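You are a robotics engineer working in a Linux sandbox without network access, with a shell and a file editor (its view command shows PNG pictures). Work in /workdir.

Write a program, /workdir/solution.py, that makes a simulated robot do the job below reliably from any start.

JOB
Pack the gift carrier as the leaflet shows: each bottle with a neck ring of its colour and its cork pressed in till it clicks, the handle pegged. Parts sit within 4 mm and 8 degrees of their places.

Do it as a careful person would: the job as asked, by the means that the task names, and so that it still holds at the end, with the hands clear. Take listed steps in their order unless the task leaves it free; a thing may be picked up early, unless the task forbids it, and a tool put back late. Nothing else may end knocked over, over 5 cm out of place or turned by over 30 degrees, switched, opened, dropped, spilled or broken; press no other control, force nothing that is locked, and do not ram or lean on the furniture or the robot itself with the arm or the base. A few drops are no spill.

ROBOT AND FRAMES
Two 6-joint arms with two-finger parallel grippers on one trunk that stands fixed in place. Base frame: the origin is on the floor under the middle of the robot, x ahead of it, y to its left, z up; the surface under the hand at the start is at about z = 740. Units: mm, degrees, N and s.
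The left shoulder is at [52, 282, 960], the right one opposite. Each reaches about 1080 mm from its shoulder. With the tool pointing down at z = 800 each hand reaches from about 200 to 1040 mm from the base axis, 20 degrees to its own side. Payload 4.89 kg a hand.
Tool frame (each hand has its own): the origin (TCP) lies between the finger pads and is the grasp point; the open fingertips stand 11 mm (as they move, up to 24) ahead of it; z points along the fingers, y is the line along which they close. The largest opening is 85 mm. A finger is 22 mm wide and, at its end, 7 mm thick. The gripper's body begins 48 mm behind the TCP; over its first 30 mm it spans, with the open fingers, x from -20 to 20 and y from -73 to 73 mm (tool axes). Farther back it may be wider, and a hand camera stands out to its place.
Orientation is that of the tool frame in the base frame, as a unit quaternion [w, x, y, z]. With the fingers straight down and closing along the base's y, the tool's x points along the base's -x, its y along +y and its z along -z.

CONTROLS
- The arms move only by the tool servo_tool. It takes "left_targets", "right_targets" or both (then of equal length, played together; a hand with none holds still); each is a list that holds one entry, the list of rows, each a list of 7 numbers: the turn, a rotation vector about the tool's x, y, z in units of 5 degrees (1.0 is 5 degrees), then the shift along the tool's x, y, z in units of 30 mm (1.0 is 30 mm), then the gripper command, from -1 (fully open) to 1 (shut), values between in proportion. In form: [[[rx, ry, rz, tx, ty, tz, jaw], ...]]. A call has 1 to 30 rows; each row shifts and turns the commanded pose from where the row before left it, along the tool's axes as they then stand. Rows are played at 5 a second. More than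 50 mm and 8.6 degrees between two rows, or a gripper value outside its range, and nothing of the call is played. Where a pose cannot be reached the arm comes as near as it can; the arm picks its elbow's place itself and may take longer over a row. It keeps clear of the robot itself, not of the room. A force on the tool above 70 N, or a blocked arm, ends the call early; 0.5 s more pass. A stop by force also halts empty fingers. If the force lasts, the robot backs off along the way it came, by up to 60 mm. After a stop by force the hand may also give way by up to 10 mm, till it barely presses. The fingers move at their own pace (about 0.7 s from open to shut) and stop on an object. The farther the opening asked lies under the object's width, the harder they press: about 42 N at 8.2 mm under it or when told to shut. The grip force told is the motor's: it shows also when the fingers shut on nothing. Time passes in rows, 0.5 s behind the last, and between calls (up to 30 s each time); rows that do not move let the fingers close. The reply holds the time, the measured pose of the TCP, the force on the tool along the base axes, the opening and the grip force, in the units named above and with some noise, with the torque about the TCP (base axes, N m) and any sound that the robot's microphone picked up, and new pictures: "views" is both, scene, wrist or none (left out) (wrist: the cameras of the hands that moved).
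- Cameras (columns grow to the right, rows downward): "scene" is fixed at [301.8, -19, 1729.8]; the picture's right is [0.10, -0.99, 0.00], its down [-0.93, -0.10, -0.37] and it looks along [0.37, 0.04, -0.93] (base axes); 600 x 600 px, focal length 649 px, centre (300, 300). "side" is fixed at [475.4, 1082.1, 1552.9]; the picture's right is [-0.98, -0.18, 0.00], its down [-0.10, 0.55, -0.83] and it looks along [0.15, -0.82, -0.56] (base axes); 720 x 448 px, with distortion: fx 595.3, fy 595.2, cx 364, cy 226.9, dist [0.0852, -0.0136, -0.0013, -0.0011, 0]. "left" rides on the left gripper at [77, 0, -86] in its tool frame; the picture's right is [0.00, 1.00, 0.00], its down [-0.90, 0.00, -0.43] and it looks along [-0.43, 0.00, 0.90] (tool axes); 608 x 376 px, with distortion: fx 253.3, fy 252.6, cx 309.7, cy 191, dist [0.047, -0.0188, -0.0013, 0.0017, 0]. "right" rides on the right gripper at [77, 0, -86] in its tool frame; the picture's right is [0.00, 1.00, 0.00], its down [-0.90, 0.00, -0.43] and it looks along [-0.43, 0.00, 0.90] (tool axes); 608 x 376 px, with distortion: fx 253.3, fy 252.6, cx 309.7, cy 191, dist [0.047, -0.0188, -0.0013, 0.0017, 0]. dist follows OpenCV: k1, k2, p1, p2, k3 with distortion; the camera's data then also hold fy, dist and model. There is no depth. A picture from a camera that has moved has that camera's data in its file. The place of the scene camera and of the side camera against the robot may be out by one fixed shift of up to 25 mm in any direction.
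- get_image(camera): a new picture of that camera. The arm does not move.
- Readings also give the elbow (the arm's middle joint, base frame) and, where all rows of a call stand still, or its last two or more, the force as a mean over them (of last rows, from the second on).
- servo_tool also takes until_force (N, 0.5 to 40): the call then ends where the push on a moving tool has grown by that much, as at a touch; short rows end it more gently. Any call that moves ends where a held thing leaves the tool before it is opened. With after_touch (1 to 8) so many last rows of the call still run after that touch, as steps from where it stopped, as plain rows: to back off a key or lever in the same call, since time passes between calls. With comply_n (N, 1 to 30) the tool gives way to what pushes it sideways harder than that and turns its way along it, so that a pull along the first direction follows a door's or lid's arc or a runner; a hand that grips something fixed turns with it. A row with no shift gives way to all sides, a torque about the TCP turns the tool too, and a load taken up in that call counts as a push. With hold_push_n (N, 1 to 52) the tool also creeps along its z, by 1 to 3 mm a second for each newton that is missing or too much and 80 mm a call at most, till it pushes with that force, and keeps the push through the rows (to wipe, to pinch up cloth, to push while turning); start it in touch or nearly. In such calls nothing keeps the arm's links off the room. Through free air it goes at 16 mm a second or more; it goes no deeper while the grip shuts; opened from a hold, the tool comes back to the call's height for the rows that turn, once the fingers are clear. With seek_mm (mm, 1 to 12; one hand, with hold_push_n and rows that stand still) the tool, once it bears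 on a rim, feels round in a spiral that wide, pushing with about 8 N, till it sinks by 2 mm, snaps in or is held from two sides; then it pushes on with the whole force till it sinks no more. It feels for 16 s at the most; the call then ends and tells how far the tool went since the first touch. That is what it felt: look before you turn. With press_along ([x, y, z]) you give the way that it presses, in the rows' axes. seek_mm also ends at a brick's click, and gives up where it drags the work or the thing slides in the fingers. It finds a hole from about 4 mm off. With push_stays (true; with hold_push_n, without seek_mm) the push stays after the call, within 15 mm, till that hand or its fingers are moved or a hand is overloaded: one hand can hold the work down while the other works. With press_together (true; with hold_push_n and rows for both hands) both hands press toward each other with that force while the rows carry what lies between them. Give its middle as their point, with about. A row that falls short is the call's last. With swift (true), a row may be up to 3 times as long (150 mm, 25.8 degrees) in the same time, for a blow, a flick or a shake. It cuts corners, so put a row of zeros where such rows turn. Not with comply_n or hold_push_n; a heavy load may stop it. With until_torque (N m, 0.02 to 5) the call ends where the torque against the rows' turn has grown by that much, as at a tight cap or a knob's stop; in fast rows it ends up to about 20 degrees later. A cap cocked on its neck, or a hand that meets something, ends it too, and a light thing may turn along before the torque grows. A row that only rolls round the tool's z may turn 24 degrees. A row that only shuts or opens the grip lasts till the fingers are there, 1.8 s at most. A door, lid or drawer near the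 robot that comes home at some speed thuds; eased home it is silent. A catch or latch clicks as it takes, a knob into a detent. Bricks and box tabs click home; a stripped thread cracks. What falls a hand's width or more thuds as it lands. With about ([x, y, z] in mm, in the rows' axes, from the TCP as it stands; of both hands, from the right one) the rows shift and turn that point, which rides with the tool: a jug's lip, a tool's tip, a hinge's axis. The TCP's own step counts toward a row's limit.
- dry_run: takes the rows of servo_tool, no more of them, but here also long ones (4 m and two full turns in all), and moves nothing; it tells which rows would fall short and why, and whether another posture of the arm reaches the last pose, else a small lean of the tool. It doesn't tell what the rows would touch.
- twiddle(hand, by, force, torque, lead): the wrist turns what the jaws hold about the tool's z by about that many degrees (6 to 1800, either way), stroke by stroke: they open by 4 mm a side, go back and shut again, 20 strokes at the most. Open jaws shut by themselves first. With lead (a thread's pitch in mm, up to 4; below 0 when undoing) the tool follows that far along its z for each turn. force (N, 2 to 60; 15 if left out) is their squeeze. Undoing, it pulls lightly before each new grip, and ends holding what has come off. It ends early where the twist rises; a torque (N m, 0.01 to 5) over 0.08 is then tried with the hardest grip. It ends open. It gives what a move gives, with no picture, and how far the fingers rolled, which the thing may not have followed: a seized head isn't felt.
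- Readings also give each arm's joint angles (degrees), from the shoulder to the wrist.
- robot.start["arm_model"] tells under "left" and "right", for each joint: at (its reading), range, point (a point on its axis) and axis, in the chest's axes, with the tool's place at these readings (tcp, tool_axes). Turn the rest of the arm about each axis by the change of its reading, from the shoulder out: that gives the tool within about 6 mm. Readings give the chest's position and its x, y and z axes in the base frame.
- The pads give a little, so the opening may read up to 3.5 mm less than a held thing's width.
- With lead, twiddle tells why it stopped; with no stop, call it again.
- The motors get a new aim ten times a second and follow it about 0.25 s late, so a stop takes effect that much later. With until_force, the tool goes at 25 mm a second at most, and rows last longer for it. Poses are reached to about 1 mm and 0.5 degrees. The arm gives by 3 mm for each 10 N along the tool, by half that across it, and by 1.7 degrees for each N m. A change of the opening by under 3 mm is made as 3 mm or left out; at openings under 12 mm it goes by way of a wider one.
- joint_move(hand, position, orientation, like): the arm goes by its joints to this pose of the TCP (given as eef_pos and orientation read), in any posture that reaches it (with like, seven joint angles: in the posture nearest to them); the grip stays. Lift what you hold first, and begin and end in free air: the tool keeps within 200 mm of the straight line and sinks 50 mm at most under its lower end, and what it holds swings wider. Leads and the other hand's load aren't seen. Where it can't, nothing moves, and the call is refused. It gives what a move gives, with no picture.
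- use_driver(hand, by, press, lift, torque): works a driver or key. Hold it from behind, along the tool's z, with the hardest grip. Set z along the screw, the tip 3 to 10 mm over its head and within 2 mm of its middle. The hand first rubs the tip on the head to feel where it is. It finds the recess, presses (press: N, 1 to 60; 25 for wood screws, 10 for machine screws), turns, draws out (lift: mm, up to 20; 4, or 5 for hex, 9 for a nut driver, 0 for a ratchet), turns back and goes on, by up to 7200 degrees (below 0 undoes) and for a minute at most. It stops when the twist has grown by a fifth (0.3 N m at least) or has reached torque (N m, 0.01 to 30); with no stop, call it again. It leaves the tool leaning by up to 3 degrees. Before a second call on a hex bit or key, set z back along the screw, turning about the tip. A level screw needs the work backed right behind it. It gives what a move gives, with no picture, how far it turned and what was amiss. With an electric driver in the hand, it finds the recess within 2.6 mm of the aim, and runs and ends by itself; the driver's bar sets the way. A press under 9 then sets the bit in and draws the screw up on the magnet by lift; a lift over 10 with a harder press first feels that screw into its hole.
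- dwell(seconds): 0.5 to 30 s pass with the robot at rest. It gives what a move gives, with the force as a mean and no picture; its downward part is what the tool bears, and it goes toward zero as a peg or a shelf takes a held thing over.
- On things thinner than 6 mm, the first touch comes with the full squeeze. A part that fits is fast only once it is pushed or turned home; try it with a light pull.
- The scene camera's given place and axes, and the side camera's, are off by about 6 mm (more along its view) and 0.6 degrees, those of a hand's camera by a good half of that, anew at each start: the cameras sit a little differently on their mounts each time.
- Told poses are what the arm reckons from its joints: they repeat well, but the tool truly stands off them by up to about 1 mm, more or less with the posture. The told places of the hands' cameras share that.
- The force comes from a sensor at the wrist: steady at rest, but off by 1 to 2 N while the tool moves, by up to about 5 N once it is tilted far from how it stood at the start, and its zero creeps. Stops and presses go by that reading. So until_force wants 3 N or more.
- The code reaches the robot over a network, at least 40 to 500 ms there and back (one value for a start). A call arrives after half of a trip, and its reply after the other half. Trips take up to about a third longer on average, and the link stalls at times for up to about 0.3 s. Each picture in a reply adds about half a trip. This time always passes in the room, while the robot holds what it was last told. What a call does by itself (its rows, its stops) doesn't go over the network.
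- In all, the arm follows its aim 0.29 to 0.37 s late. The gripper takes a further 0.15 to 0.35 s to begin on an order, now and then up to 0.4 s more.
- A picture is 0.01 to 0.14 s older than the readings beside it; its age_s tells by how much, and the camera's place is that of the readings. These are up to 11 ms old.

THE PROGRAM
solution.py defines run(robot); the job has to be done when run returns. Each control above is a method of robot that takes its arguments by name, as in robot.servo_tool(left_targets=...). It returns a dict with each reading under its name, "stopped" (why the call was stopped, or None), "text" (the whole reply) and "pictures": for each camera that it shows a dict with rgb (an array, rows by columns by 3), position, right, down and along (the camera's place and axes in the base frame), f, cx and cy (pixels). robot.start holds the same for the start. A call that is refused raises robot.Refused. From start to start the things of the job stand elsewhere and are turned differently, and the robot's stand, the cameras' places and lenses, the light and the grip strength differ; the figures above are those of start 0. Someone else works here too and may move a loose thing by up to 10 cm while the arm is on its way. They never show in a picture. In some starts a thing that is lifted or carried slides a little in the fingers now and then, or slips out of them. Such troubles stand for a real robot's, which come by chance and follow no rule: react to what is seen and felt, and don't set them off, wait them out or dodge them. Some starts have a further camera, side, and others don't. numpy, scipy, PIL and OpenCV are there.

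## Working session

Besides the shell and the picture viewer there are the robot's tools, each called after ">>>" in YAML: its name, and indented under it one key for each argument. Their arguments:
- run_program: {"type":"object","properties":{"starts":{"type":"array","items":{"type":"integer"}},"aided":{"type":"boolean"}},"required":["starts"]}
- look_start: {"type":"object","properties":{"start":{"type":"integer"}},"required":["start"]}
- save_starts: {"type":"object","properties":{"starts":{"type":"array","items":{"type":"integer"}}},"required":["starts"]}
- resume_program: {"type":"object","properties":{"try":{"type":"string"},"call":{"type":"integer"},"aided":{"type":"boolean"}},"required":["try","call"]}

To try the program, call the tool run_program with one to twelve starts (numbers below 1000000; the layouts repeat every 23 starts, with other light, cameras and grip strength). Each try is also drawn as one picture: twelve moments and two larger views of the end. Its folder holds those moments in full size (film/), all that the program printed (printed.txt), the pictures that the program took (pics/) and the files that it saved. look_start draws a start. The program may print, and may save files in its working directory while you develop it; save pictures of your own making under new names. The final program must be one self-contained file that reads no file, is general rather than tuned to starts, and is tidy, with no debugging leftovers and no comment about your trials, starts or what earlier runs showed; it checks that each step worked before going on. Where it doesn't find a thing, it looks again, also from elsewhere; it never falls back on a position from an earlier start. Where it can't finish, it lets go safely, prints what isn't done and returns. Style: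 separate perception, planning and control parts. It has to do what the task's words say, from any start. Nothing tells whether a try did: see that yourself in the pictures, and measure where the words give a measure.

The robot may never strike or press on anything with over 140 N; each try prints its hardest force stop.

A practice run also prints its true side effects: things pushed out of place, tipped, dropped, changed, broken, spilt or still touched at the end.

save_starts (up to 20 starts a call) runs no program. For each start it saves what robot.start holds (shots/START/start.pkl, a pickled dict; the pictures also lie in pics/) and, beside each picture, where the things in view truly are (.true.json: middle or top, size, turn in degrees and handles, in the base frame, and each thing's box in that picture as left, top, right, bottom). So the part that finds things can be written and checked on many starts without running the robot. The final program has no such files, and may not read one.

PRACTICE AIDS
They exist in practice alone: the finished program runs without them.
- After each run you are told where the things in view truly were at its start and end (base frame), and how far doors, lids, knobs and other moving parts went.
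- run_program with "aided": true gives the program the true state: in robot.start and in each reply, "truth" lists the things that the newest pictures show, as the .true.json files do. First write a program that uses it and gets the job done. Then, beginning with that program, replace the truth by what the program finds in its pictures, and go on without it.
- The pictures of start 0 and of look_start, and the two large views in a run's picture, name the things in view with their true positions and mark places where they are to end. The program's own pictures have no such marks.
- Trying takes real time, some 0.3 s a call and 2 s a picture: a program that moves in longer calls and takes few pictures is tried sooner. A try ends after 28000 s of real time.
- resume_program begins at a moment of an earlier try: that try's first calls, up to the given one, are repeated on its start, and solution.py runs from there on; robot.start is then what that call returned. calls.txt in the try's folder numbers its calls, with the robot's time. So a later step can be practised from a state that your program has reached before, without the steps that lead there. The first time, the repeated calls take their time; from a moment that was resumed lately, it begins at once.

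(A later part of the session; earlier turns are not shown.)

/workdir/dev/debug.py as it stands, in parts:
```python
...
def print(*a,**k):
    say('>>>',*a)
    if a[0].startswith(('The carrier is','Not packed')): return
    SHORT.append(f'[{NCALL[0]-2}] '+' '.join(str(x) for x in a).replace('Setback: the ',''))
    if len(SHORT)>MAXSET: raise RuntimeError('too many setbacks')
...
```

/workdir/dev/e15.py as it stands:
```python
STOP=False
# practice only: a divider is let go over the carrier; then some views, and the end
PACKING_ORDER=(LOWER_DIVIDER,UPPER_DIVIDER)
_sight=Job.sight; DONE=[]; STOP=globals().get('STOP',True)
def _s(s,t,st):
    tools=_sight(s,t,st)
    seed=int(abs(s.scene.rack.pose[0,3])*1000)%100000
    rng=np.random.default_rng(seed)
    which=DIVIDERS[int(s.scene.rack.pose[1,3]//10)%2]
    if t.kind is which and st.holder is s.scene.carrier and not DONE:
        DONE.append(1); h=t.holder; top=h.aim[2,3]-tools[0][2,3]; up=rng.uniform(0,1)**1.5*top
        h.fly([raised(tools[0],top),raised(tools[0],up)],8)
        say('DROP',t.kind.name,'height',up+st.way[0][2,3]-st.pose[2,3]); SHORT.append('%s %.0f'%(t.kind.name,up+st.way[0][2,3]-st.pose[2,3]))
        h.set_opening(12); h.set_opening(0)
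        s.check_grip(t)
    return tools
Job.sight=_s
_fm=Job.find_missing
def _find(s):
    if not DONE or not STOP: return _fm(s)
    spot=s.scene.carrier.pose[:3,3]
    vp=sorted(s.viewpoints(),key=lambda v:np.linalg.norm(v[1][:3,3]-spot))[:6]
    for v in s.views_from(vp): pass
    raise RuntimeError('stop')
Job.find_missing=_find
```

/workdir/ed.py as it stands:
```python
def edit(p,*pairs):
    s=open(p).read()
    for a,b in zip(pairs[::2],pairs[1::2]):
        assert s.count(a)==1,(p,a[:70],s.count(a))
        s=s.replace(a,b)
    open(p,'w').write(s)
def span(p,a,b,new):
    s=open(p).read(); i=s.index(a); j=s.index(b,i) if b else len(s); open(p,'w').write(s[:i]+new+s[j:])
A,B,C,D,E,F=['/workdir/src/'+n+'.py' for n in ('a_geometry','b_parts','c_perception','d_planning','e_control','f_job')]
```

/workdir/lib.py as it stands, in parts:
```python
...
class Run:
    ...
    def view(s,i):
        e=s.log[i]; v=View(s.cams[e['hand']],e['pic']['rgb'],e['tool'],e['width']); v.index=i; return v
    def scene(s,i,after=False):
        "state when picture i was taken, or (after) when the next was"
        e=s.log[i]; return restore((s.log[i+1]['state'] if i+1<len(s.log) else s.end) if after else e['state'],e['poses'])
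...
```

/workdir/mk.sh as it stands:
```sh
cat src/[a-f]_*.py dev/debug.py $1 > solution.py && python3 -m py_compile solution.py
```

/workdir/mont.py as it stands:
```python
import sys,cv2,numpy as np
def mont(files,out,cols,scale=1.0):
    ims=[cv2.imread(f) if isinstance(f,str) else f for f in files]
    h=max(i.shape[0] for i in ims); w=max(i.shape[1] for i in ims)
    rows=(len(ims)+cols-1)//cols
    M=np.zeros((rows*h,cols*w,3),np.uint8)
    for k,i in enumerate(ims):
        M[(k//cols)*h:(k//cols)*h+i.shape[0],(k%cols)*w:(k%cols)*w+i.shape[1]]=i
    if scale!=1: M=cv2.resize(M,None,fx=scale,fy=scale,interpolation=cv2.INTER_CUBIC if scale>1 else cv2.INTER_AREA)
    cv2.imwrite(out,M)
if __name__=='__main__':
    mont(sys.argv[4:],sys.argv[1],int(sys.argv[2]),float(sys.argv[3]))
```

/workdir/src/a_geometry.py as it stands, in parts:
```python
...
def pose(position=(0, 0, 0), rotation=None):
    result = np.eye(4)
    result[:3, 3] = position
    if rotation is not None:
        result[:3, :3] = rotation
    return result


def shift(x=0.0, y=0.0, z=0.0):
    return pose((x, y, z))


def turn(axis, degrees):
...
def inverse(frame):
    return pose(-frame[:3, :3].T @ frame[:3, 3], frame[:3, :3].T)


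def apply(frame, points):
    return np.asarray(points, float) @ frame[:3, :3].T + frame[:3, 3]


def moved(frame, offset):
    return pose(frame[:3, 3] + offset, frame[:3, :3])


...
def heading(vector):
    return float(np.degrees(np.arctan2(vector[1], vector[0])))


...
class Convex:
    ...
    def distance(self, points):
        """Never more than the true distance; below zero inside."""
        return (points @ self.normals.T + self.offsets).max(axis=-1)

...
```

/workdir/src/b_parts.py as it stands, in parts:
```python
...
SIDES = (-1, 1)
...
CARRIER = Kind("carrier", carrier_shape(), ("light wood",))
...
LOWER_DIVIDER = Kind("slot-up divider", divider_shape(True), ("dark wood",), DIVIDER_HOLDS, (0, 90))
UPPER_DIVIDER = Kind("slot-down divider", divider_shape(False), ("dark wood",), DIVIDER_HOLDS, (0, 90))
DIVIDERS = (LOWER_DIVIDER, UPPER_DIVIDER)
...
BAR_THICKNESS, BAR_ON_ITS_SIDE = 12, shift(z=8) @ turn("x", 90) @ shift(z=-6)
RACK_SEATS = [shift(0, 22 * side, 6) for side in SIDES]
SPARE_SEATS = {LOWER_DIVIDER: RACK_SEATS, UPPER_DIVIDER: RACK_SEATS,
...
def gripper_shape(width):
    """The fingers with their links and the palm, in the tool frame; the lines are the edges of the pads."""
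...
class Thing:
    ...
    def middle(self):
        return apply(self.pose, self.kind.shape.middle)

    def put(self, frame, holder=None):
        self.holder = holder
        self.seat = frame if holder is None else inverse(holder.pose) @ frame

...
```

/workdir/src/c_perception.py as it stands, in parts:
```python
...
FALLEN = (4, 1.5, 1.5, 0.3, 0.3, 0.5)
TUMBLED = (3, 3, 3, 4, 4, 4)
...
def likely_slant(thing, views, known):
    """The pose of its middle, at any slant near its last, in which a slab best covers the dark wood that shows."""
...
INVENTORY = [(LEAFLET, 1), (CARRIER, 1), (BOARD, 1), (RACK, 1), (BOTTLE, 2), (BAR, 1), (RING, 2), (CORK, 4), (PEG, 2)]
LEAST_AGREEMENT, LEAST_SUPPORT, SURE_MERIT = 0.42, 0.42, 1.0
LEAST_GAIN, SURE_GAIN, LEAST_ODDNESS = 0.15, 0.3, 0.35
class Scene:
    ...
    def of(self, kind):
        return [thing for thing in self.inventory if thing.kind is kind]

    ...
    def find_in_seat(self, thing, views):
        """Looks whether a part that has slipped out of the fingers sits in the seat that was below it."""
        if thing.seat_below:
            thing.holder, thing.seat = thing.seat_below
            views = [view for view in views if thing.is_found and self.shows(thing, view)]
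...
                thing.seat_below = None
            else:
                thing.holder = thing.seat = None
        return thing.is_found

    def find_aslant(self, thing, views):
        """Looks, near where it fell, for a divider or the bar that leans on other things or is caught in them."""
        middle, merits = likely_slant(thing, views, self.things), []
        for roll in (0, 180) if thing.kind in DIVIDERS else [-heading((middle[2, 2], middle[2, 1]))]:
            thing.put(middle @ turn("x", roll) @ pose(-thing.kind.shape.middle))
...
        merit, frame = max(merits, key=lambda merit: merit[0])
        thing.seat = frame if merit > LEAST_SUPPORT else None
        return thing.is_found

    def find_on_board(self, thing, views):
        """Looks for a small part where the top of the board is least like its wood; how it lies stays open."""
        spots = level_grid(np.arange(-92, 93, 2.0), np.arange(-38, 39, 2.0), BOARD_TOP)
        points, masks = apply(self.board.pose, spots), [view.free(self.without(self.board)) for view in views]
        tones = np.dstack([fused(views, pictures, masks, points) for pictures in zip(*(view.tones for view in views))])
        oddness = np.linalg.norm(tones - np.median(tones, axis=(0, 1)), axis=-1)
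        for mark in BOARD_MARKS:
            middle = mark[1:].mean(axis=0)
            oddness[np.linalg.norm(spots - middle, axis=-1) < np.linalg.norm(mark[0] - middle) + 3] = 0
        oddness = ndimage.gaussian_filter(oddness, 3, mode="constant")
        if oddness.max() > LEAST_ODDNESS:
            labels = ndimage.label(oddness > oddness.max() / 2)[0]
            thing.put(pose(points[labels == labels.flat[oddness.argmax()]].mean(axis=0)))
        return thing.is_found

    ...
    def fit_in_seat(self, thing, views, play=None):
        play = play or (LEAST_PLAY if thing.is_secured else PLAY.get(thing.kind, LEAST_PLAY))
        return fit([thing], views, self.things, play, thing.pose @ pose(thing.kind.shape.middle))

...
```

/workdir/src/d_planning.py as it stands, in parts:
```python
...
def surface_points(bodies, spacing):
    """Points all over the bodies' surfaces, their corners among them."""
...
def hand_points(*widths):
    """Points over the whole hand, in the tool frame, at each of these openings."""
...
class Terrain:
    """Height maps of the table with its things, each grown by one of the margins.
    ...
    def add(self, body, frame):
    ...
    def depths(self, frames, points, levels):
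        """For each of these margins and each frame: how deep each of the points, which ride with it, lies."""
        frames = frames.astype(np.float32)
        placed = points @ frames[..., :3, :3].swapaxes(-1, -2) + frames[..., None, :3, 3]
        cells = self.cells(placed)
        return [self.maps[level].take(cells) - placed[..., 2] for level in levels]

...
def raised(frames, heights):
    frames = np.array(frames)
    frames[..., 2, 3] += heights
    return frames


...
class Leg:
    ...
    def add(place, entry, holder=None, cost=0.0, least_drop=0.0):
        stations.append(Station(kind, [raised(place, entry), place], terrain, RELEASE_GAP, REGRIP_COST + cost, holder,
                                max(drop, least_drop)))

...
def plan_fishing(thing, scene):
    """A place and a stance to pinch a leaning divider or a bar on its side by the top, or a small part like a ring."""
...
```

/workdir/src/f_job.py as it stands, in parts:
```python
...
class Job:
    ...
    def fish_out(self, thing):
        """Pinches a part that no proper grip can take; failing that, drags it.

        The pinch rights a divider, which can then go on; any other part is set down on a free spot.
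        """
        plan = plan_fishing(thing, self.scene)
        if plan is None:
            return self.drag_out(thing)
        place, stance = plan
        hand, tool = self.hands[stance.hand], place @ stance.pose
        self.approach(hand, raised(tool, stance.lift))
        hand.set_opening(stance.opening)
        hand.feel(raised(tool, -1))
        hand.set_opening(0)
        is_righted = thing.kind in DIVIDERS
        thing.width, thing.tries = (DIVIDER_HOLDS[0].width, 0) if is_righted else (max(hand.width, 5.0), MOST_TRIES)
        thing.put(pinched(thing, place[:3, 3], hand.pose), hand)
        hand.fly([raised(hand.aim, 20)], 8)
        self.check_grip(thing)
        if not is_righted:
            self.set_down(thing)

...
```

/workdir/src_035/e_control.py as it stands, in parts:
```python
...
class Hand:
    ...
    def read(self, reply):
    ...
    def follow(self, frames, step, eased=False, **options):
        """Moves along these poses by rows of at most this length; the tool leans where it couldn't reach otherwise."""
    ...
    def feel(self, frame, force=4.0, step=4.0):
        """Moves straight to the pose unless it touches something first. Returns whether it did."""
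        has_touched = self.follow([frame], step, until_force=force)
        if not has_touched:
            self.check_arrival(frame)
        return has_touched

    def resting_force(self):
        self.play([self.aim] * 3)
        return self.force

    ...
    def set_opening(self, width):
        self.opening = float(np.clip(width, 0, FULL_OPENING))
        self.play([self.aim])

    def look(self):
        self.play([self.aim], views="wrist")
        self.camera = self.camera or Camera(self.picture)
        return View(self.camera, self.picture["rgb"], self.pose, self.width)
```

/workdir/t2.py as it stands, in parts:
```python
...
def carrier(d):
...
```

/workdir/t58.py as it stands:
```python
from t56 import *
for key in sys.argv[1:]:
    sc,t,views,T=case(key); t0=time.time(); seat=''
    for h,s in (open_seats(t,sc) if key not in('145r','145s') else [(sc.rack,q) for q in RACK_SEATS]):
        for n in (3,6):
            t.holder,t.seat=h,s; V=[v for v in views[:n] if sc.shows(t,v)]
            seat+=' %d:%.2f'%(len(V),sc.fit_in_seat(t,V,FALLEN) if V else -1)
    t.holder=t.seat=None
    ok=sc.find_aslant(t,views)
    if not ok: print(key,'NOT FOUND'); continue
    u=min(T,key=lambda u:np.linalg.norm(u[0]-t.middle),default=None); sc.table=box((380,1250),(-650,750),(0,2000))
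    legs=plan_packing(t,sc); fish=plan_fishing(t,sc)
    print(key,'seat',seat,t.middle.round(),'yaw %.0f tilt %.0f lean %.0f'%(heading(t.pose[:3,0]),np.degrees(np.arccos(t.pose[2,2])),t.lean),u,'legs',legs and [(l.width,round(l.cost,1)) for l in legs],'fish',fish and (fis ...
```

>>> run_program:
  starts: [141,150,152,154,128,140,145,149]
  aided: true

```text
start 141: the program ran to its end; ended at 517 s after 183 calls; force stops 1, the hardest at 120 N; side effects: none; picture: runs/037_start141/film.png
truly, at the start (base frame, mm): bottle carrier middle [821.0, 262.0, 828.0], turned 79.0 degrees; slotted divider middle [643.0, 371.0, 772.0], turned -121.0 degrees; slotted divider middle [680.0, 348.0, 772.0], turned -121.0 degrees; small sloe gin bottle middle [552.0, 250.0, 800.0], turned 133.0 degrees; neck ring middle [741.0, -159.0, 746.0], turned 139.0 degrees; small sloe gin bottle middle [973.0, 344.0, 800.0], turned 168.0 degrees; neck ring middle [823.0, -130.0, 746.0], turned -112.0 degrees; small elderflower bottle middle [984.0, 254.0, 800.0], turned 61.0 degrees; neck ring middle [655.0, 69.0, 746.0], turned -115.0 degrees; small elderflower bottle middle [638.0, 226.0, 800.0], turned 101.0 degrees; neck ring middle [548.0, -85.0, 746.0], turned 3.0 degrees; handle bar middle [897.0, 94.0, 746.0], turned 78.0 degrees; brass peg middle [675.0, 116.0, 754.0], turned -58.0 degrees; brass peg middle [791.0, 131.0, 754.0], turned 86.0 degrees; cork stopper middle [993.0, 126.0, 753.0], turned -70.0 degrees; cork stopper middle [648.0, 173.0, 753.0], turned 5.0 degrees
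truly, at the end (base frame, mm): 
slot-up divider 112 [53] slot-up divider has slipped out of the fingers. [130] carrier has moved. | packed 2 home 2

start 150: the program ran to its end; ended at 573 s after 193 calls; force stops 0; side effects: none; picture: runs/037_start150/film.png
truly, at the start (base frame, mm): bottle carrier middle [774.0, 89.0, 828.0], turned -100.0 degrees; slotted divider middle [588.0, 235.0, 772.0], turned -75.0 degrees; slotted divider middle [630.0, 246.0, 772.0], turned -75.0 degrees; small sloe gin bottle middle [776.0, 268.0, 800.0], turned 88.0 degrees; neck ring middle [550.0, -54.0, 746.0], turned -77.0 degrees; small sloe gin bottle middle [795.0, 382.0, 800.0], turned 79.0 degrees; neck ring middle [622.0, -71.0, 746.0], turned -156.0 degrees; small elderflower bottle middle [612.0, 112.0, 800.0], turned 27.0 degrees; neck ring middle [583.0, 40.0, 746.0], turned 39.0 degrees; small elderflower bottle middle [889.0, 82.0, 800.0], turned 39.0 degrees; neck ring middle [471.0, -60.0, 746.0], turned 40.0 degrees; handle bar middle [967.0, -162.0, 746.0], turned -27.0 degrees; brass peg middle [877.0, 7.0, 754.0], turned 178.0 degrees; brass peg middle [642.0, -129.0, 754.0], turned 141.0 degrees; cork stopper middle [499.0, 109.0, 753.0], turned -87.0 degrees; cork stopper middle [693.0, 204.0, 753.0], turned 80.0 degrees
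truly, at the end (base frame, mm): bottle carrier middle [783.0, 93.0, 828.0], turned -99.0 degrees; slotted divider middle [783.0, 93.0, 774.0], turned -99.0 degrees; slotted divider middle [783.0, 93.0, 774.0], turned 171.0 degrees; small sloe gin bottle middle [776.0, 268.0, 800.0], turned 88.0 degrees; neck ring middle [550.0, -54.0, 746.0], turned -77.0 degrees; small sloe gin bottle middle [795.0, 382.0, 800.0], turned 79.0 degrees; neck ring middle [622.0, -71.0, 746.0], turned -156.0 degrees; small elderflower bottle middle [612.0, 112.0, 800.0], turned 27.0 degrees; neck ring middle [583.0, 40.0, 746.0], turned 39.0 degrees; small elderflower bottle middle [889.0, 82.0, 800.0], turned 39.0 degrees; neck ring middle [471.0, -60.0, 746.0], turned 40.0 degrees; handle bar middle [967.0, -162.0, 746.0], turned -27.0 degrees; brass peg middle [877.0, 7.0, 754.0], turned 178.0 degrees; brass peg middle [642.0, -129.0, 754.0], turned 141.0 degrees; cork stopper middle [499.0, 109.0, 753.0], turned -87.0 degrees; cork stopper middle [693.0, 204.0, 753.0], turned 80.0 degrees
slot-up divider 99 [53] slot-up divider has slipped out of the fingers. [136] carrier has moved. | packed 2 home 2

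start 152: the program ran to its end; ended at 531 s after 179 calls; force stops 0; side effects: none; picture: runs/037_start152/film.png
truly, at the start (base frame, mm): 
truly, at the end (base frame, mm): bottle carrier middle [764.0, 51.0, 828.0], turned 139.0 degrees; slotted divider middle [764.0, 51.0, 774.0], turned 139.0 degrees; slotted divider middle [765.0, 51.0, 774.0], turned -131.0 degrees; small sloe gin bottle middle [607.0, 66.0, 800.0], turned 54.0 degrees; neck ring middle [571.0, 202.0, 746.0], turned 171.0 degrees; small sloe gin bottle middle [832.0, 255.0, 800.0], turned -107.0 degrees; neck ring middle [692.0, -175.0, 746.0], turned -10.0 degrees; small elderflower bottle middle [811.0, 352.0, 800.0], turned -162.0 degrees; neck ring middle [542.0, -174.0, 746.0], turned -89.0 degrees; small elderflower bottle middle [872.0, 178.0, 800.0], turned 69.0 degrees; neck ring middle [668.0, -256.0, 746.0], turned 0.0 degrees; handle bar middle [905.0, 24.0, 746.0], turned -75.0 degrees; brass peg middle [595.0, -22.0, 754.0], turned -172.0 degrees; brass peg middle [949.0, -228.0, 754.0], turned 127.0 degrees; cork stopper middle [772.0, 192.0, 753.0], turned -15.0 degrees; cork stopper middle [678.0, -328.0, 753.0], turned -79.0 degrees
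slot-up divider 128 [53] slot-up divider has slipped out of the fingers. | packed 2 home 2

start 154: the program ran to its end; ended at 566 s after 186 calls; force stops 0; side effects: none; picture: runs/037_start154/film.png
truly, at the start (base frame, mm): bottle carrier middle [844.0, 222.0, 828.0], turned -99.0 degrees; slotted divider middle [815.0, 385.0, 772.0], turned -83.0 degrees; slotted divider middle [858.0, 391.0, 772.0], turned -83.0 degrees; small sloe gin bottle middle [547.0, 262.0, 800.0], turned -139.0 degrees; neck ring middle [633.0, 96.0, 746.0], turned 89.0 degrees; small sloe gin bottle middle [956.0, 327.0, 800.0], turned -166.0 degrees; neck ring middle [680.0, 195.0, 746.0], turned 136.0 degrees; small elderflower bottle middle [978.0, 180.0, 800.0], turned -178.0 degrees; neck ring middle [692.0, -20.0, 746.0], turned -159.0 degrees; small elderflower bottle middle [622.0, 445.0, 800.0], turned 144.0 degrees; neck ring middle [745.0, 345.0, 746.0], turned 5.0 degrees; handle bar middle [964.0, -25.0, 746.0], turned 153.0 degrees; brass peg middle [911.0, 126.0, 754.0], turned 165.0 degrees; brass peg middle [726.0, 25.0, 754.0], turned -75.0 degrees; cork stopper middle [716.0, 123.0, 753.0], turned -180.0 degrees; cork stopper middle [954.0, 110.0, 753.0], turned 40.0 degrees
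truly, at the end (base frame, mm): bottle carrier middle [841.0, 222.0, 828.0], turned -101.0 degrees; slotted divider middle [841.0, 222.0, 774.0], turned 79.0 degrees; slotted divider middle [841.0, 222.0, 774.0], turned -11.0 degrees; small sloe gin bottle middle [547.0, 262.0, 800.0], turned -139.0 degrees; neck ring middle [633.0, 96.0, 746.0], turned 89.0 degrees; small sloe gin bottle middle [956.0, 327.0, 800.0], turned -166.0 degrees; neck ring middle [680.0, 195.0, 746.0], turned 136.0 degrees; small elderflower bottle middle [978.0, 180.0, 800.0], turned -178.0 degrees; neck ring middle [692.0, -20.0, 746.0], turned -159.0 degrees; small elderflower bottle middle [622.0, 445.0, 800.0], turned 144.0 degrees; neck ring middle [745.0, 345.0, 746.0], turned 5.0 degrees; handle bar middle [964.0, -25.0, 746.0], turned 153.0 degrees; brass peg middle [911.0, 126.0, 754.0], turned 165.0 degrees; brass peg middle [726.0, 25.0, 754.0], turned -75.0 degrees; cork stopper middle [716.0, 123.0, 753.0], turned -180.0 degrees; cork stopper middle [954.0, 110.0, 753.0], turned 40.0 degrees
slot-up divider 124 [53] slot-up divider has slipped out of the fingers. | packed 2 home 2

start 128: the program ran to its end; ended at 1995 s after 517 calls; force stops 0; side effects: none; picture: runs/037_start128/film.png
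truly, at the start (base frame, mm): 
truly, at the end (base frame, mm): bottle carrier middle [968.0, 166.0, 828.0], turned -8.0 degrees; slotted divider middle [968.0, 166.0, 774.0], turned 172.0 degrees; slotted divider middle [968.0, 165.0, 802.0], turned 82.0 degrees; small sloe gin bottle middle [880.0, 312.0, 800.0], turned 167.0 degrees; neck ring middle [554.0, 49.0, 746.0], turned -16.0 degrees; small sloe gin bottle middle [647.0, 148.0, 800.0], turned -160.0 degrees; neck ring middle [811.0, 197.0, 746.0], turned 51.0 degrees; small elderflower bottle middle [777.0, 270.0, 800.0], turned -146.0 degrees; neck ring middle [582.0, -142.0, 746.0], turned -87.0 degrees; small elderflower bottle middle [839.0, 408.0, 800.0], turned -2.0 degrees; neck ring middle [652.0, -46.0, 746.0], turned 179.0 degrees; handle bar middle [854.0, -136.0, 746.0], turned -92.0 degrees; brass peg middle [571.0, 305.0, 754.0], turned 61.0 degrees; brass peg middle [852.0, 45.0, 754.0], turned 137.0 degrees; cork stopper middle [730.0, 138.0, 753.0], turned 109.0 degrees; cork stopper middle [727.0, -203.0, 753.0], turned 118.0 degrees
[41] left hand was stopped on its way: stopped in row 5 (left hand): the held thing left the tool; the commanded pose is now the measured one. [41] slot-up divider has slipped out of the fingers. slot-down divider 66 [134] slot-down divider has slipped out of the fingers. [211] slot-down divider has moved. [223] fingers missed the slot-down divider. [298] slot-down divider cannot be found. [369] slot-down divider cannot be found. [438] slot-down divider cannot be reached. [516] peg is not where  | packed 1 home 1

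start 140: the program ran to its end; ended at 446 s after 152 calls; force stops 0; side effects: none; picture: runs/037_start140/film.png
truly, at the start (base frame, mm): bottle carrier middle [851.0, 146.0, 828.0], turned -83.0 degrees; slotted divider middle [757.0, 354.0, 772.0], turned -98.0 degrees; slotted divider middle [801.0, 348.0, 772.0], turned -98.0 degrees; small sloe gin bottle middle [1011.0, 117.0, 800.0], turned -115.0 degrees; neck ring middle [649.0, 290.0, 746.0], turned -39.0 degrees; small sloe gin bottle middle [730.0, 191.0, 800.0], turned 140.0 degrees; neck ring middle [730.0, 71.0, 746.0], turned -176.0 degrees; small elderflower bottle middle [653.0, 125.0, 800.0], turned -106.0 degrees; neck ring middle [647.0, -20.0, 746.0], turned 177.0 degrees; small elderflower bottle middle [870.0, 304.0, 800.0], turned 37.0 degrees; neck ring middle [721.0, -64.0, 746.0], turned -64.0 degrees; handle bar middle [935.0, -32.0, 746.0], turned -99.0 degrees; brass peg middle [707.0, 27.0, 754.0], turned -110.0 degrees; brass peg middle [645.0, 70.0, 754.0], turned -157.0 degrees; cork stopper middle [921.0, -171.0, 753.0], turned 115.0 degrees; cork stopper middle [955.0, 211.0, 753.0], turned -173.0 degrees
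truly, at the end (base frame, mm): bottle carrier middle [853.0, 145.0, 828.0], turned -83.0 degrees; slotted divider middle [853.0, 145.0, 774.0], turned 97.0 degrees; slotted divider middle [853.0, 146.0, 774.0], turned 7.0 degrees; small sloe gin bottle middle [1011.0, 117.0, 800.0], turned -115.0 degrees; neck ring middle [649.0, 290.0, 746.0], turned -39.0 degrees; small sloe gin bottle middle [730.0, 191.0, 800.0], turned 140.0 degrees; neck ring middle [730.0, 71.0, 746.0], turned -176.0 degrees; small elderflower bottle middle [653.0, 125.0, 800.0], turned -106.0 degrees; neck ring middle [647.0, -20.0, 746.0], turned 177.0 degrees; small elderflower bottle middle [870.0, 304.0, 800.0], turned 37.0 degrees; neck ring middle [721.0, -64.0, 746.0], turned -64.0 degrees; handle bar middle [935.0, -32.0, 746.0], turned -99.0 degrees; brass peg middle [707.0, 27.0, 754.0], turned -110.0 degrees; brass peg middle [645.0, 70.0, 754.0], turned -157.0 degrees; cork stopper middle [921.0, -171.0, 753.0], turned 115.0 degrees; cork stopper middle [955.0, 211.0, 753.0], turned -173.0 degrees
slot-down divider 162 [86] slot-down divider has slipped out of the fingers. | packed 2 home 2

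start 145: the program ran to its end; ended at 454 s after 153 calls; force stops 0; side effects: none; picture: runs/037_start145/film.png
truly, at the start (base frame, mm): bottle carrier middle [633.0, 99.0, 828.0], turned 22.0 degrees; slotted divider middle [635.0, 331.0, 772.0], turned -69.0 degrees; slotted divider middle [676.0, 346.0, 772.0], turned -69.0 degrees; small sloe gin bottle middle [882.0, 266.0, 800.0], turned -9.0 degrees; neck ring middle [955.0, 241.0, 746.0], turned 121.0 degrees; small sloe gin bottle middle [875.0, 501.0, 800.0], turned 30.0 degrees; neck ring middle [892.0, -180.0, 746.0], turned -1.0 degrees; small elderflower bottle middle [833.0, 401.0, 800.0], turned 164.0 degrees; neck ring middle [650.0, -11.0, 746.0], turned -28.0 degrees; small elderflower bottle middle [731.0, 220.0, 800.0], turned 87.0 degrees; neck ring middle [941.0, -125.0, 746.0], turned -126.0 degrees; handle bar middle [918.0, 96.0, 746.0], turned 74.0 degrees; brass peg middle [813.0, 86.0, 754.0], turned 60.0 degrees; brass peg middle [784.0, 260.0, 754.0], turned 86.0 degrees; cork stopper middle [989.0, 110.0, 753.0], turned -8.0 degrees; cork stopper middle [836.0, 196.0, 753.0], turned -171.0 degrees
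truly, at the end (base frame, mm): bottle carrier middle [633.0, 100.0, 828.0], turned 22.0 degrees; slotted divider middle [633.0, 100.0, 774.0], turned -158.0 degrees; slotted divider middle [633.0, 100.0, 774.0], turned 112.0 degrees; small sloe gin bottle middle [882.0, 266.0, 800.0], turned -9.0 degrees; neck ring middle [955.0, 241.0, 746.0], turned 121.0 degrees; small sloe gin bottle middle [875.0, 501.0, 800.0], turned 30.0 degrees; neck ring middle [892.0, -180.0, 746.0], turned -1.0 degrees; small elderflower bottle middle [833.0, 401.0, 800.0], turned 164.0 degrees; neck ring middle [650.0, -11.0, 746.0], turned -28.0 degrees; small elderflower bottle middle [731.0, 220.0, 800.0], turned 87.0 degrees; neck ring middle [941.0, -125.0, 746.0], turned -126.0 degrees; handle bar middle [918.0, 96.0, 746.0], turned 74.0 degrees; brass peg middle [813.0, 86.0, 754.0], turned 60.0 degrees; brass peg middle [784.0, 260.0, 754.0], turned 86.0 degrees; cork stopper middle [989.0, 110.0, 753.0], turned -8.0 degrees; cork stopper middle [836.0, 196.0, 753.0], turned -171.0 degrees
slot-down divider 61 [86] slot-down divider has slipped out of the fingers. | packed 2 home 2

start 149: the program ran to its end; ended at 445 s after 154 calls; force stops 0; side effects: none; picture: runs/037_start149/film.png
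truly, at the start (base frame, mm): bottle carrier middle [594.0, 55.0, 828.0], turned -47.0 degrees; slotted divider middle [607.0, 237.0, 772.0], turned -95.0 degrees; slotted divider middle [651.0, 233.0, 772.0], turned -95.0 degrees; small sloe gin bottle middle [422.0, -27.0, 800.0], turned -72.0 degrees; neck ring middle [339.0, -41.0, 746.0], turned 22.0 degrees; small sloe gin bottle middle [749.0, 93.0, 800.0], turned 120.0 degrees; neck ring middle [519.0, 174.0, 746.0], turned -83.0 degrees; small elderflower bottle middle [440.0, 231.0, 800.0], turned -91.0 degrees; neck ring middle [521.0, -124.0, 746.0], turned -147.0 degrees; small elderflower bottle middle [736.0, 316.0, 800.0], turned 108.0 degrees; neck ring middle [382.0, -181.0, 746.0], turned 142.0 degrees; handle bar middle [715.0, -233.0, 746.0], turned 91.0 degrees; brass peg middle [486.0, 20.0, 754.0], turned -20.0 degrees; brass peg middle [547.0, -276.0, 754.0], turned 128.0 degrees; cork stopper middle [522.0, -226.0, 753.0], turned 139.0 degrees; cork stopper middle [602.0, -279.0, 753.0], turned -74.0 degrees
truly, at the end (base frame, mm): bottle carrier middle [594.0, 54.0, 828.0], turned -47.0 degrees; slotted divider middle [595.0, 54.0, 774.0], turned -47.0 degrees; slotted divider middle [594.0, 54.0, 774.0], turned 43.0 degrees; small sloe gin bottle middle [422.0, -27.0, 800.0], turned -72.0 degrees; neck ring middle [339.0, -41.0, 746.0], turned 22.0 degrees; small sloe gin bottle middle [749.0, 93.0, 800.0], turned 120.0 degrees; neck ring middle [519.0, 174.0, 746.0], turned -83.0 degrees; small elderflower bottle middle [440.0, 231.0, 800.0], turned -91.0 degrees; neck ring middle [521.0, -124.0, 746.0], turned -147.0 degrees; small elderflower bottle middle [736.0, 316.0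, 800.0], turned 108.0 degrees; neck ring middle [382.0, -181.0, 746.0], turned 142.0 degrees; handle bar middle [715.0, -233.0, 746.0], turned 91.0 degrees; brass peg middle [486.0, 20.0, 754.0], turned -20.0 degrees; brass peg middle [547.0, -276.0, 754.0], turned 128.0 degrees; cork stopper middle [522.0, -226.0, 753.0], turned 139.0 degrees; cork stopper middle [602.0, -279.0, 753.0], turned -74.0 degrees
slot-down divider 89 [86] slot-down divider has slipped out of the fingers. | packed 2 home 2
```

```bash
cd /workdir; sed -n '/DROP/,$p' runs/037_start141/log.txt | cut -c1-220 | head -40; echo; sed -n '/DROP/,$p' runs/037_start150/log.txt | cut -c1-200 | grep -v search | head -14; echo; sed -n '/DROP/,$p' runs/037_start152/log.txt | cut -c1-200 | grep -v search | head -10; echo;  sed -n '/DROP/,$p' runs/037_start154/log.txt | cut -c1-200 | grep -v search | head -10
```

```text
DROP slot-up divider height 111.52481439413623
      ! 52 None | heard: thud 
    open 0 0.0 grip 28.0 F [0.1 0.6 0.4]
>>> Setback: the slot-up divider has slipped out of the fingers.
  search 3 ['slot-up divider']
  search 6 ['slot-up divider']
  search 9 ['slot-up divider']
  search 12 ['slot-up divider']
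  search 14 ['slot-up divider']
    feel 91 free [-1.8 -0.4  0.6] F [-0.1  1.   0. ] M [-160   10   20]
      ! 92 stopped in row 1 (left hand): the force on the tool passed its limit at 120 N (the readings are from after the stop); the commanded pose is now the me | stops so far: 1, the hardest at 120 N 
    open 0 8.3 grip 0.0 F [-2.7  0.8  7.2]
    v33 aside SLID e0.17 [-0.4 -1.   0.1] e0.76 [-10.1 -10.1   1.9] ERR[0.  0.2 1.5] tilt 4/4.3
  LEAVE [643.2 371.7 746.1] on rack call 99
    v35 hand  [ 0.1 -0.1 -0.   0.  -0.  -0. ] e0.79 alt 0.82 [ 1.9  1.4 -2. ] w 4.7 F [ 0.4  0.2 -0.1] ERR[0.  0.6 1.8] tilt 0/0.1
    v35 rack ok [ 0.3 -0.2  0.   0.   0.   0.4] e0.67 c0.97 
    feel 104 free [ 0.  -0.3  0.4] F [0.3 0.7 0.3] M [-80  70  10]
    v36 hand  [-0.1 -0.  -0.  -0.   0.   0. ] e0.64 alt 0.65 [-0.2 -0.1  0.3] w 4.7 F [0.1 0.6 0.3] ERR[ 0.5 -0.   1.7] tilt 0/0.2
    v36 rack ok [ 0.1  0.1 -0.  -0.   0.   0.1] e0.51 c0.96 
    feel 107 HIT [ 0.5 -0.6  4.6] F [-0.1  0.   0.5] M [-10  20   0]
  reached [-0.1 -0.8  1.6 -0.  -0.2  0.2] F [-0.1  0.   0.5]
    v37 rack ok [-0.3 -0.1 -0.2 -0.  -0.   0.3] e0.61 c0.96 
    v37 slot-up divider ok [-0.1  0.4 -0.2 -0.  -0.   0.3] e0.72 ERR[ 0.   0.3 -0. ] tilt 0/0.1
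    confirm slot-up divider True share 0.75 [0.73]
TAKE slot-up divider [644.3 371.7 746. ] call 110 t346 left c3.6 +0/59>+0/-101 tip [14.1 -0.  44.5]
    v38 rack ok [-0.3  0.3  0.  -0.  -0.  -0.8] e0.61 c0.97 
    v38 slot-up divider ok [-0.3  0.5  0.  -0.  -0.  -0.8] e0.69 ERR[-0.   1.2  0. ] tilt 0/0.1
    v39 rack ok [ 0.6  0.   0.1 -0.  -0.   0.2] e0.59 c0.97 
    v39 slot-up divider ok [ 0.4 -0.1  0.1  0.   0.  -0.2] e0.63 ERR[0.4 1.1 0.1] tilt 0/0.1
    feel 119 free [ 0.4 -0.5 -0. ] F [0.1 0.2 0.3] M [-30  40  30]
    open 0 5.0 grip 31.7 F [0.2 0.5 0.4]
    v40 aside SLID e0.68 [ 1.9 -2.  -0.1] e0.72 [ 2.  -2.  -0.3] ERR[-0.2 -0.   2.6] tilt 1/0.5
  LEAVE [821.4 262.  748.2] on carrier call 127
    v42 hand  [ 0.1  0.1  0.  -0.1  0.   0. ] e0.78 alt 0.81 [ 0.   3.6 -0.8] w 4.7 F [0.  0.5 0.2] ERR[-0.5  0.5  2.5] tilt 0/0.1
    v42 carrier ok [ 22.3 -10.   -0.    0.   -0.    6.2] e0.76 c0.94 ERR[0.7 0.  0.2] tilt 0/0.0
>>> Setback: the carrier has moved.
    v43 aside  e0.79 [-0.2  0.5  0.3] e0.80 [-0.3  0.5  0.5] ERR[0.  0.1 2.3] tilt 1/0.1
  LEAVE [843.7 252.1 748.2] on carrier call 135
    v45 hand  [ 0.  -0.1  0.  -0.  -0.  -0. ] e0.81 alt 0.84 [ 0.1  1.3 -0.4] w 4.7 F [-0.1  0.6 -0.6] ERR[0.6 0.7 1.8] tilt 0/0.2
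    v45 carrier ok [ 0.  -0.1  0.  -0.  -0.   0. ] e0.85 c0.94 ERR[ 0.8 -0.1  0.2] tilt 0/0.0

DROP slot-up divider height 99.41738053926554
      ! 52 None | heard: thud 
    open 0 0.0 grip 28.1 F [-0.8  0.  -0.2]
>>> Setback: the slot-up divider has slipped out of the fingers.
    feel 98 free [ 0.  -0.1  1.3] F [-0.6  0.1  0.3] M [-20 -90  20]
    open 0 12.9 grip 34.8 F [-2.1 -0.6  9.4]
    v33 aside SLID e0.58 [-1.2 -3.6  0.1] e0.77 [-1.1 -7.2 -0.3] ERR[-0.2  0.6  1.3] tilt 0/0.4
  LEAVE [587.7 234.8 745.6] on rack call 106
    v35 hand  [ 0.   0.  -0.  -0.  -0.1  0. ] e0.60 alt 0.59 [ 0.3  3.  -0.9] w 4.8 F [ 0.   0.3 -0.1] ERR[-0.2  0.2  0.6] tilt 0/0.1
    v35 rack ok [-0.6  1.  -0.1  0.  -0.  -0.1] e0.68 c0.99 
    feel 111 free [-0.1  0.6 -0.6] F [ 0.   0.3 -0.6] M [-50 -30  30]
    v36 hand  [ 0.  -0.2  0.   0.  -0.  -0. ] e0.32 alt 0.31 [-3.   7.8 -3.5] w 4.8 F [-0.   0.4 -0.2] ERR[-0.   0.3  1. ] tilt 0/0.1
    v36 rack ok [ 0.2 -0.5 -0.2  0.  -0.   0.2] e0.63 c0.97 
    feel 114 HIT [0.2 0.2 5. ] F [-0.7  0.3  1.1] M [ 30 -70  40]

DROP slot-up divider height 127.80469446110783
      ! 52 None | heard: thud 
    open 0 0.0 grip 30.0 F [-0.2  0.   0.1]
>>> Setback: the slot-up divider has slipped out of the fingers.
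    feel 96 free [ 1.2 -0.2  0.6] F [-0.6  0.4  0. ] M [-40 -90 -10]
    open 0 4.9 grip 34.8 F [-0.8  0.3 -0. ]
    v33 aside  e0.77 [-0.3 -0.3 -0.2] e0.76 [-0.2 -0.2 -0.3] ERR[-0.3  0.   0. ] tilt 4/3.9
  LEAVE [657.4 212.2 745.7] on rack call 104
    v35 hand  [-0.3  0.   0.  -0.  -0.   0. ] e0.75 alt 0.84 [-1.1  2.4 -0.9] w 4.9 F [ 0.1  0.3 -0.2] ERR[ 0.3 -0.4 -0.1] tilt 0/0.3
    v35 rack ok [ 0.4 -0.2 -0.  -0.  -0.   0.7] e0.58 c0.99 

DROP slot-up divider height 123.97939370460233
      ! 52 None | heard: thud 
    open 0 0.0 grip 25.7 F [-0.3  0.1  0.4]
>>> Setback: the slot-up divider has slipped out of the fingers.
    feel 93 free [ 1.8 -0.8  1.1] F [-0.2  0.   0.1] M [-20 -10  20]
    open 0 14.0 grip 31.4 F [0.8 1.  8.9]
    v33 aside SLID e0.39 [ 1.2 -2.3  0.3] e0.72 [ 1.  -8.7  0.9] ERR[-0.3  0.4  0.5] tilt 4/3.9
  LEAVE [815.3 384.9 745.4] on rack call 101
    v35 hand  [ 0.1  0.   0.  -0.  -0.   0. ] e0.52 alt 0.55 [0.1 1.3 0.2] w 4.8 F [-0.3 -0.2 -0.2] ERR[0.5 0.7 0.6] tilt 0/0.2
    v35 rack ok [-0.2  0.   0.  -0.  -0.   0.3] e0.66 c0.99 
```

```bash
cd /workdir; sed -n '/DROP/,$p' runs/037_start128/log.txt | cut -c1-200 | grep -v "^  search" | head -60
```

```text
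DROP slot-down divider height 66.34200055889994
    open 0 0.0 grip 29.7 F [ 0.7  0.8 -0.6]
>>> Setback: the slot-down divider has slipped out of the fingers.
TAKE slot-down divider [944.1 188.5 771.3] call 206 t679 left c13.2 +21/88>+50/81 tip [22.6  0.  38.5]
    v68 slot-down divider ok [-21.8  -2.9  -0.    0.    0.   -9.5] e0.46 c0.00 
>>> Setback: the slot-down divider has moved.
TAKE slot-down divider [924.4 185.3 771.3] call 211 t714 right c4.3 +59/-102>+30/-109 tip [-16.9   0.   38.5]
    v69 slot-down divider ok [-5.7 -1.   0.   0.   0.   2.6] e0.56 c0.00 
    v70 slot-down divider ok [-0.2  0.3  0.  -0.  -0.   0.3] e0.62 c0.00 
    feel 220 free [-0.1  0.2  0.2] F [ 0.2  1.2 -0.7] M [10 20 60]
    open 0 10.1 grip 36.6 F [ 0.2  1.5 -1. ]
>>> Setback: the fingers missed the slot-down divider.
>>> Setback: the slot-down divider cannot be found.
>>> Setback: the slot-down divider cannot be found.
>>> Setback: the slot-down divider cannot be reached.
TAKE slot-down divider [973.4 172.  774.8] call 512 t1952 left c18.2 -23/-101>-40/-109 tip [45.2 -0.  35.5]
    v183 slot-down divider ok [-0.8  0.1 -0.   0.   0.   0.5] e0.45 c0.00 ERR[ 2.1 -0.1 -2.3] tilt 162/17.1
>>> Setback: the peg is not where it was.
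>>> Not packed: slot-down divider.
Traceback (most recent call last):
  File "solution.py", line 2399, in pack
    self.advance(parts)
    ~~~~~~~~~~~~^^^^^^^
  File "solution.py", line 2385, in advance
    self.take(thing, legs[0])
    ~~~~~~~~~^^^^^^^^^^^^^^^^
  File "solution.py", line 2457, in g
    r=f(self,*a,**k)
  File "solution.py", line 2151, in take
    self.grasp(thing, leg)
    ~~~~~~~~~~^^^^^^^^^^^^
  File "solution.py", line 2127, in grasp
    raise Setback(f"the {self.scene.missing[0]} is not where it was")
<run_path>.Setback: the peg is not where it was

During handling of the above exception, another exception occurred:

Traceback (most recent call last):
  File "solution.py", line 2511, in run
    try: _run(robot)
         ~~~~^^^^^^^
  File "solution.py", line 2430, in run
    job.pack(kind)
    ~~~~~~~~^^^^^^
  File "solution.py", line 2402, in pack
    print(f"Setback: {setback}.")
    ~~~~~^^^^^^^^^^^^^^^^^^^^^^^^
  File "solution.py", line 2446, in print
    if len(SHORT)>MAXSET: raise RuntimeError('too many setbacks')
                          ^^^^^^^^^^^^^^^^^^^^^^^^^^^^^^^^^^^^^^^
RuntimeError: too many setbacks
```

```bash
cd /workdir; export OMP_NUM_THREADS=1; ls -ld --time-style=full-iso runs/037*/log.txt | awk '{print $7,$9}'; cat > t63.py <<'EOF'
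from lib import *
for name in sys.argv[1:]:
    r=Run(name); n=[i for i,e in enumerate(r.log) if e['state'] and e['state'][-2][0] is None]
    kind=LOWER_DIVIDER
    if '128' in name:
        kind=UPPER_DIVIDER; n=[i for i,e in enumerate(r.log) if e['state'] and e['state'][-1][0] is None]
    print(name,n[0],len(n))
    for a in ([n[0]] if '128' not in name else n[::14][:6]):
        a=int(a); views=[r.view(i) for i in range(a,a+14)]; sc=r.scene(a+13); t=sc.of(kind)[0]; t.seat=t.holder=None; t.last_pose=sc.carrier.pose
        F=[]; f0=sc.__class__.fit_in_seat
        sc.fit_in_seat=lambda *x:(F.append(f0(sc,*x)),F[-1])[1]
        ok=sc.find_aslant(t,views); print(a,ok,np.round(F,2),ok and t.middle.round(),flush=True)
        if '128' in name or not ok: continue
        place,st=plan_fishing(t,sc); ter=Terrain(sc,t); tool=place@st.pose
        for w in (st.opening,st.opening-16,20,12,5):
            pts=hand_points(w); d=ter.depths(tool[None],pts,[0])[0][0]
            loc=apply(inverse(sc.carrier.pose)@tool,surface_points(gripper_shape(w).bodies,2.0))
            print('  ',w,(d>0).sum(),pts[d>0].mean(0).round() if (d>0).any() else '', 'gap %.1f'%min(b.distance(loc).min() for b in CARRIER.shape.bodies))
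EOF
(python3 t63.py 037_start128 > o1.txt 2>&1 &) ; python3 t63.py 037_start141 037_start150 037_start154 037_start152 > o2.txt 2>&1; sleep 15; cat o1.txt o2.txt
```

```text
06:06:16.366051762 runs/037_start128/log.txt
05:38:03.790844759 runs/037_start140/log.txt
05:38:54.886469065 runs/037_start141/log.txt
05:38:00.238330098 runs/037_start145/log.txt
05:37:27.036776610 runs/037_start149/log.txt
05:40:06.256372233 runs/037_start150/log.txt
05:39:38.176750909 runs/037_start152/log.txt
05:39:27.902701090 runs/037_start154/log.txt
037_start128 40 140
40 False [0.22 0.23 0.24 0.23 0.25 0.25] False
54 False [0.36 0.39 0.39 0.32 0.35 0.35] False
71 False [0.24 0.24 0.25 0.27 0.28 0.28] False
85 False [0.21 0.23 0.24 0.23 0.25 0.24] False
99 False [0.21 0.25 0.26 0.25 0.29 0.3 ] False
113 False [0.15 0.19 0.19 0.19 0.19 0.19] False
037_start141 19 14
19 True [0.48 0.5  0.5  0.55 0.56 0.56] [822. 262. 767.]
   44.0 0  gap -0.3
   28.0 0  gap 1.0
   20 0  gap 1.4
   12 0  gap 1.3
   5 0  gap 1.7
037_start150 19 14
19 True [0.4  0.44 0.43 0.53 0.55 0.55] [774.  90. 766.]
   44.0 0  gap -0.2
   28.0 0  gap 1.1
   20 0  gap 1.8
   12 0  gap 1.4
   5 0  gap 1.8
037_start154 19 14
19 True [0.5  0.52 0.52 0.59 0.6  0.6 ] [844. 222. 766.]
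   43.0 0  gap -0.4
   27.0 0  gap 0.9
   20 0  gap 1.5
   12 0  gap 1.1
   5 0  gap 1.6
037_start152 19 14
19 True [0.46 0.47 0.47 0.54 0.55 0.55] [767.  56. 774.]
   24.0 0  gap 7.5
   8.0 0  gap 7.5
   20 0  gap 7.5
   12 0  gap 7.5
   5 0  gap 7.5
```

```bash
cd /workdir; export OMP_NUM_THREADS=1; python3 - <<'EOF'
from ed import *
edit(E,'''    def look(self):''','''    def pinch(self):
        """Shuts the fingers by small steps, and between them gives way to whatever pushes back."""
        free = self.resting_force()
        for opening in np.linspace(self.opening, 0, int(self.opening / 3.1) + 1)[1:]:
            self.set_opening(opening)
            if np.linalg.norm(self.force - free) > 2:
                self.follow([moved(self.aim, (0.35 * (self.force - free)).clip(-5, 5))], 5)

    def look(self):''')
edit(F,'''        hand.feel(raised(tool, -1))
        hand.set_opening(0)
''','''        hand.feel(raised(tool, -1))
        hand.pinch()
''')
span(C,'    def find_aslant','    def find_on_board','''    def find_aslant(self, thing, views):
        """Looks, near where it fell, for a divider or the bar that leans on other things or is caught in them."""
        slant, merits = likely_slant(thing, views, self.things), []
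        rolls = (0, 180) if thing.kind in DIVIDERS else [-heading((slant[2, 2], slant[2, 1]))]
        middles = [slant @ turn("x", roll) for roll in rolls]
        if thing.kind is UPPER_DIVIDER and self.carrier.is_found:
            middles += [self.carrier.pose @ cocked for cocked in COCKED_ON_THE_SLOT]
        for middle in middles:
            thing.put(middle @ pose(-thing.kind.shape.middle))
            edges = [self.fit_in_seat(thing, views, tuple(share * np.array(TUMBLED))) for share in (2, 1, 0.5)]
            merits.append((edges[-1] + 0.03 * thing.pose[2, 2], thing.pose))
        merit, frame = max(merits, key=lambda merit: merit[0])
        thing.seat = frame if merit > LEAST_SLAB_SUPPORT else None
        return thing.is_found

''')
edit(C,'''            if views and self.fit_in_seat(thing, views, FALLEN) > LEAST_SUPPORT + 0.07 * (thing.kind in DIVIDERS):
''','''            least = LEAST_SLAB_SUPPORT if thing.kind in DIVIDERS else LEAST_SUPPORT
            if views and self.fit_in_seat(thing, views, FALLEN) > least:
''','LEAST_AGREEMENT, LEAST_SUPPORT, SURE_MERIT = 0.42, 0.42, 1.0','LEAST_AGREEMENT, LEAST_SUPPORT, LEAST_SLAB_SUPPORT, SURE_MERIT = 0.42, 0.42, 0.48, 1.0')
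edit(B,'''RACK_SEATS = [''','''COCKED_ON_THE_SLOT = [shift(z=62) @ turn("z", 90) @ turn("y", 18 * side) for side in SIDES]
RACK_SEATS = [''')
EOF
sed -i 's/n\[::14\]\[:6\]/n[::14][:3]/' t63.py
(python3 t63.py 037_start128 > o1.txt 2>&1 &) ; python3 t58.py 140 145 149 148 > o2.txt 2>&1; sleep 10; cat o1.txt o2.txt
```

```text
037_start128 40 140
40 True [0.22 0.23 0.24 0.23 0.25 0.25 0.56 0.56 0.56 0.22 0.24 0.24] [940. 173. 802.]
54 True [0.36 0.39 0.39 0.32 0.35 0.35 0.57 0.56 0.56 0.2  0.23 0.24] [940. 173. 801.]
71 False [0.24 0.24 0.25 0.27 0.28 0.28 0.15 0.16 0.16 0.15 0.2  0.19] False
140 seat  3:0.21 5:0.17 [849. 146. 801.] yaw -177 tilt 18 lean 1 ((850.0, 146.0, 802.0), 3.0, 162) legs [(5, np.float64(4.2))] fish (24.0, array([ 9.,  2., 18.]), array([-0.17,  0.07, -0.98])) 8s
145 seat  3:0.27 5:0.24 [622. 128. 811.] yaw -69 tilt 50 lean 1 ((622.0, 129.0, 811.0), -69.0, 131) legs [(5, np.float64(3.9))] fish (24.0, array([ 0.,  0., 18.]), array([ 0.,  0., -1.])) 7s
149 seat  3:0.29 4:0.33 [593.  53. 804.] yaw 42 tilt 18 lean -0 ((593.0, 54.0, 801.0), 42.0, 162) legs [(5, np.float64(1.9))] fish (24.0, array([14.,  0., 18.]), array([ 0.17,  0.  , -0.98])) 7s
148 seat  3:0.18 4:0.20 [894. 117. 797.] yaw -94 tilt 15 lean 1 ((891.0, 117.0, 801.0), -91.0, 162) legs [(5, np.float64(3.1))] fish (24.0, array([-8., -2., 17.]), array([ 0.34, -0.07, -0.94])) 7s
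```

```bash
cd /workdir; cat src/[a-f]_*.py > /tmp/clean.py; awk 'length>120{print FILENAME": "FNR": "length}' src/*.py; python3 -m pyflakes /tmp/clean.py 2>&1 | head; python3 - <<'EOF'
import ast,re,collections
s=open('/tmp/clean.py').read(); t=ast.parse(s)
names=set()
for n in ast.walk(t):
    if isinstance(n,(ast.FunctionDef,ast.ClassDef)): names.add(n.name)
    if isinstance(n,ast.Name) and isinstance(n.ctx,ast.Store): names.add(n.id)
    if isinstance(n,ast.Attribute) and isinstance(n.ctx,ast.Store): names.add(n.attr)
    if isinstance(n,ast.arg): names.add(n.arg)
    if isinstance(n,ast.alias): names.add(n.asname or n.name)
c=collections.Counter(re.findall(r'\w+',s))
print([n for n in names if c[n]<2])
EOF
grep -n -i -E "debug|trial|start [0-9]|truth|open\(|pickle|print\(" /tmp/clean.py; grep -n "#" /tmp/clean.py | grep -v "=====" | cut -c1-150
sh mk.sh dev/e15.py
```

```text
python3.13: No module named pyflakes
['__str__', 'run']
695:            trials = values + 0.01 * np.eye(len(values))[sighting.unknowns]
696:            slopes.append(np.stack([(sighting.errors(trial) - errors) / 0.01 for trial in trials], axis=1))
710:    rates = np.max([[np.linalg.norm(sighting.pixels(trial) - sighting.pixels(0 * trial), axis=1).mean()
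711:                     for trial in np.eye(6)] for sighting in sightings], axis=0) + 1e-3
715:    trials = np.array(list(itertools.product(*[np.arange(-count, count + 1) for count in sigmas * rates // step])))
716:    trials *= step / rates
717:    changes = np.tile(np.eye(4), (len(trials), 1, 1))
718:    changes[:, :3, :3], changes[:, :3, 3] = Rotation.from_rotvec(trials[:, 3:], degrees=True).as_matrix(), trials[:, :3]
720:    return trials[np.argmax(sum(contrasts) / sum(lengths) - 0.02 * ((trials / sigmas) ** 2).sum(axis=1))]
1101:    def share_open(self, thing, eye):
1764:    merits = [scene.share_open(thing, (tool @ CAMERA_MOUNT)[:3, 3]) - separation(tool, hand.aim)[1] / 1000
2416:                print(f"Setback: {setback}.")
2432:                print(f"Setback: {setback}.")
2436:        print(f"Not packed: {', '.join(undone)}." if undone else "The carrier is packed.")
2446:        print(f"Giving up: {setback}.")
18:# Geometry
200:# Part models
462:# Perception
467:# Least warmth (log red over blue, against the table's) and range of hue (0 yellow to 1 red).
473:# How far a pose may be off before it is fitted: shifts along and turns about x, y and z.
645:# ---- Fitting models to the edges in pictures ----
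782:# ---- Finding things by colour and outline ----
924:# ---- The scene ----
1191:# Planning
1379:# ---- Grips, and the legs on which a thing goes from place to place ----
1623:# ---- Routes through free air ----
1669:# ---- What the leaflet shows ----
1862:# Control
1998:# The job
2030:    # ---- Getting about ----
2064:    # ---- Looking ----
2130:    # ---- Taking a part ----
2185:    # ---- Leaving a part ----
2292:    # ---- Getting at a part that has fallen ----
2332:    # ---- Bringing a part home ----
2378:    # ---- The steps of the leaflet ----
```

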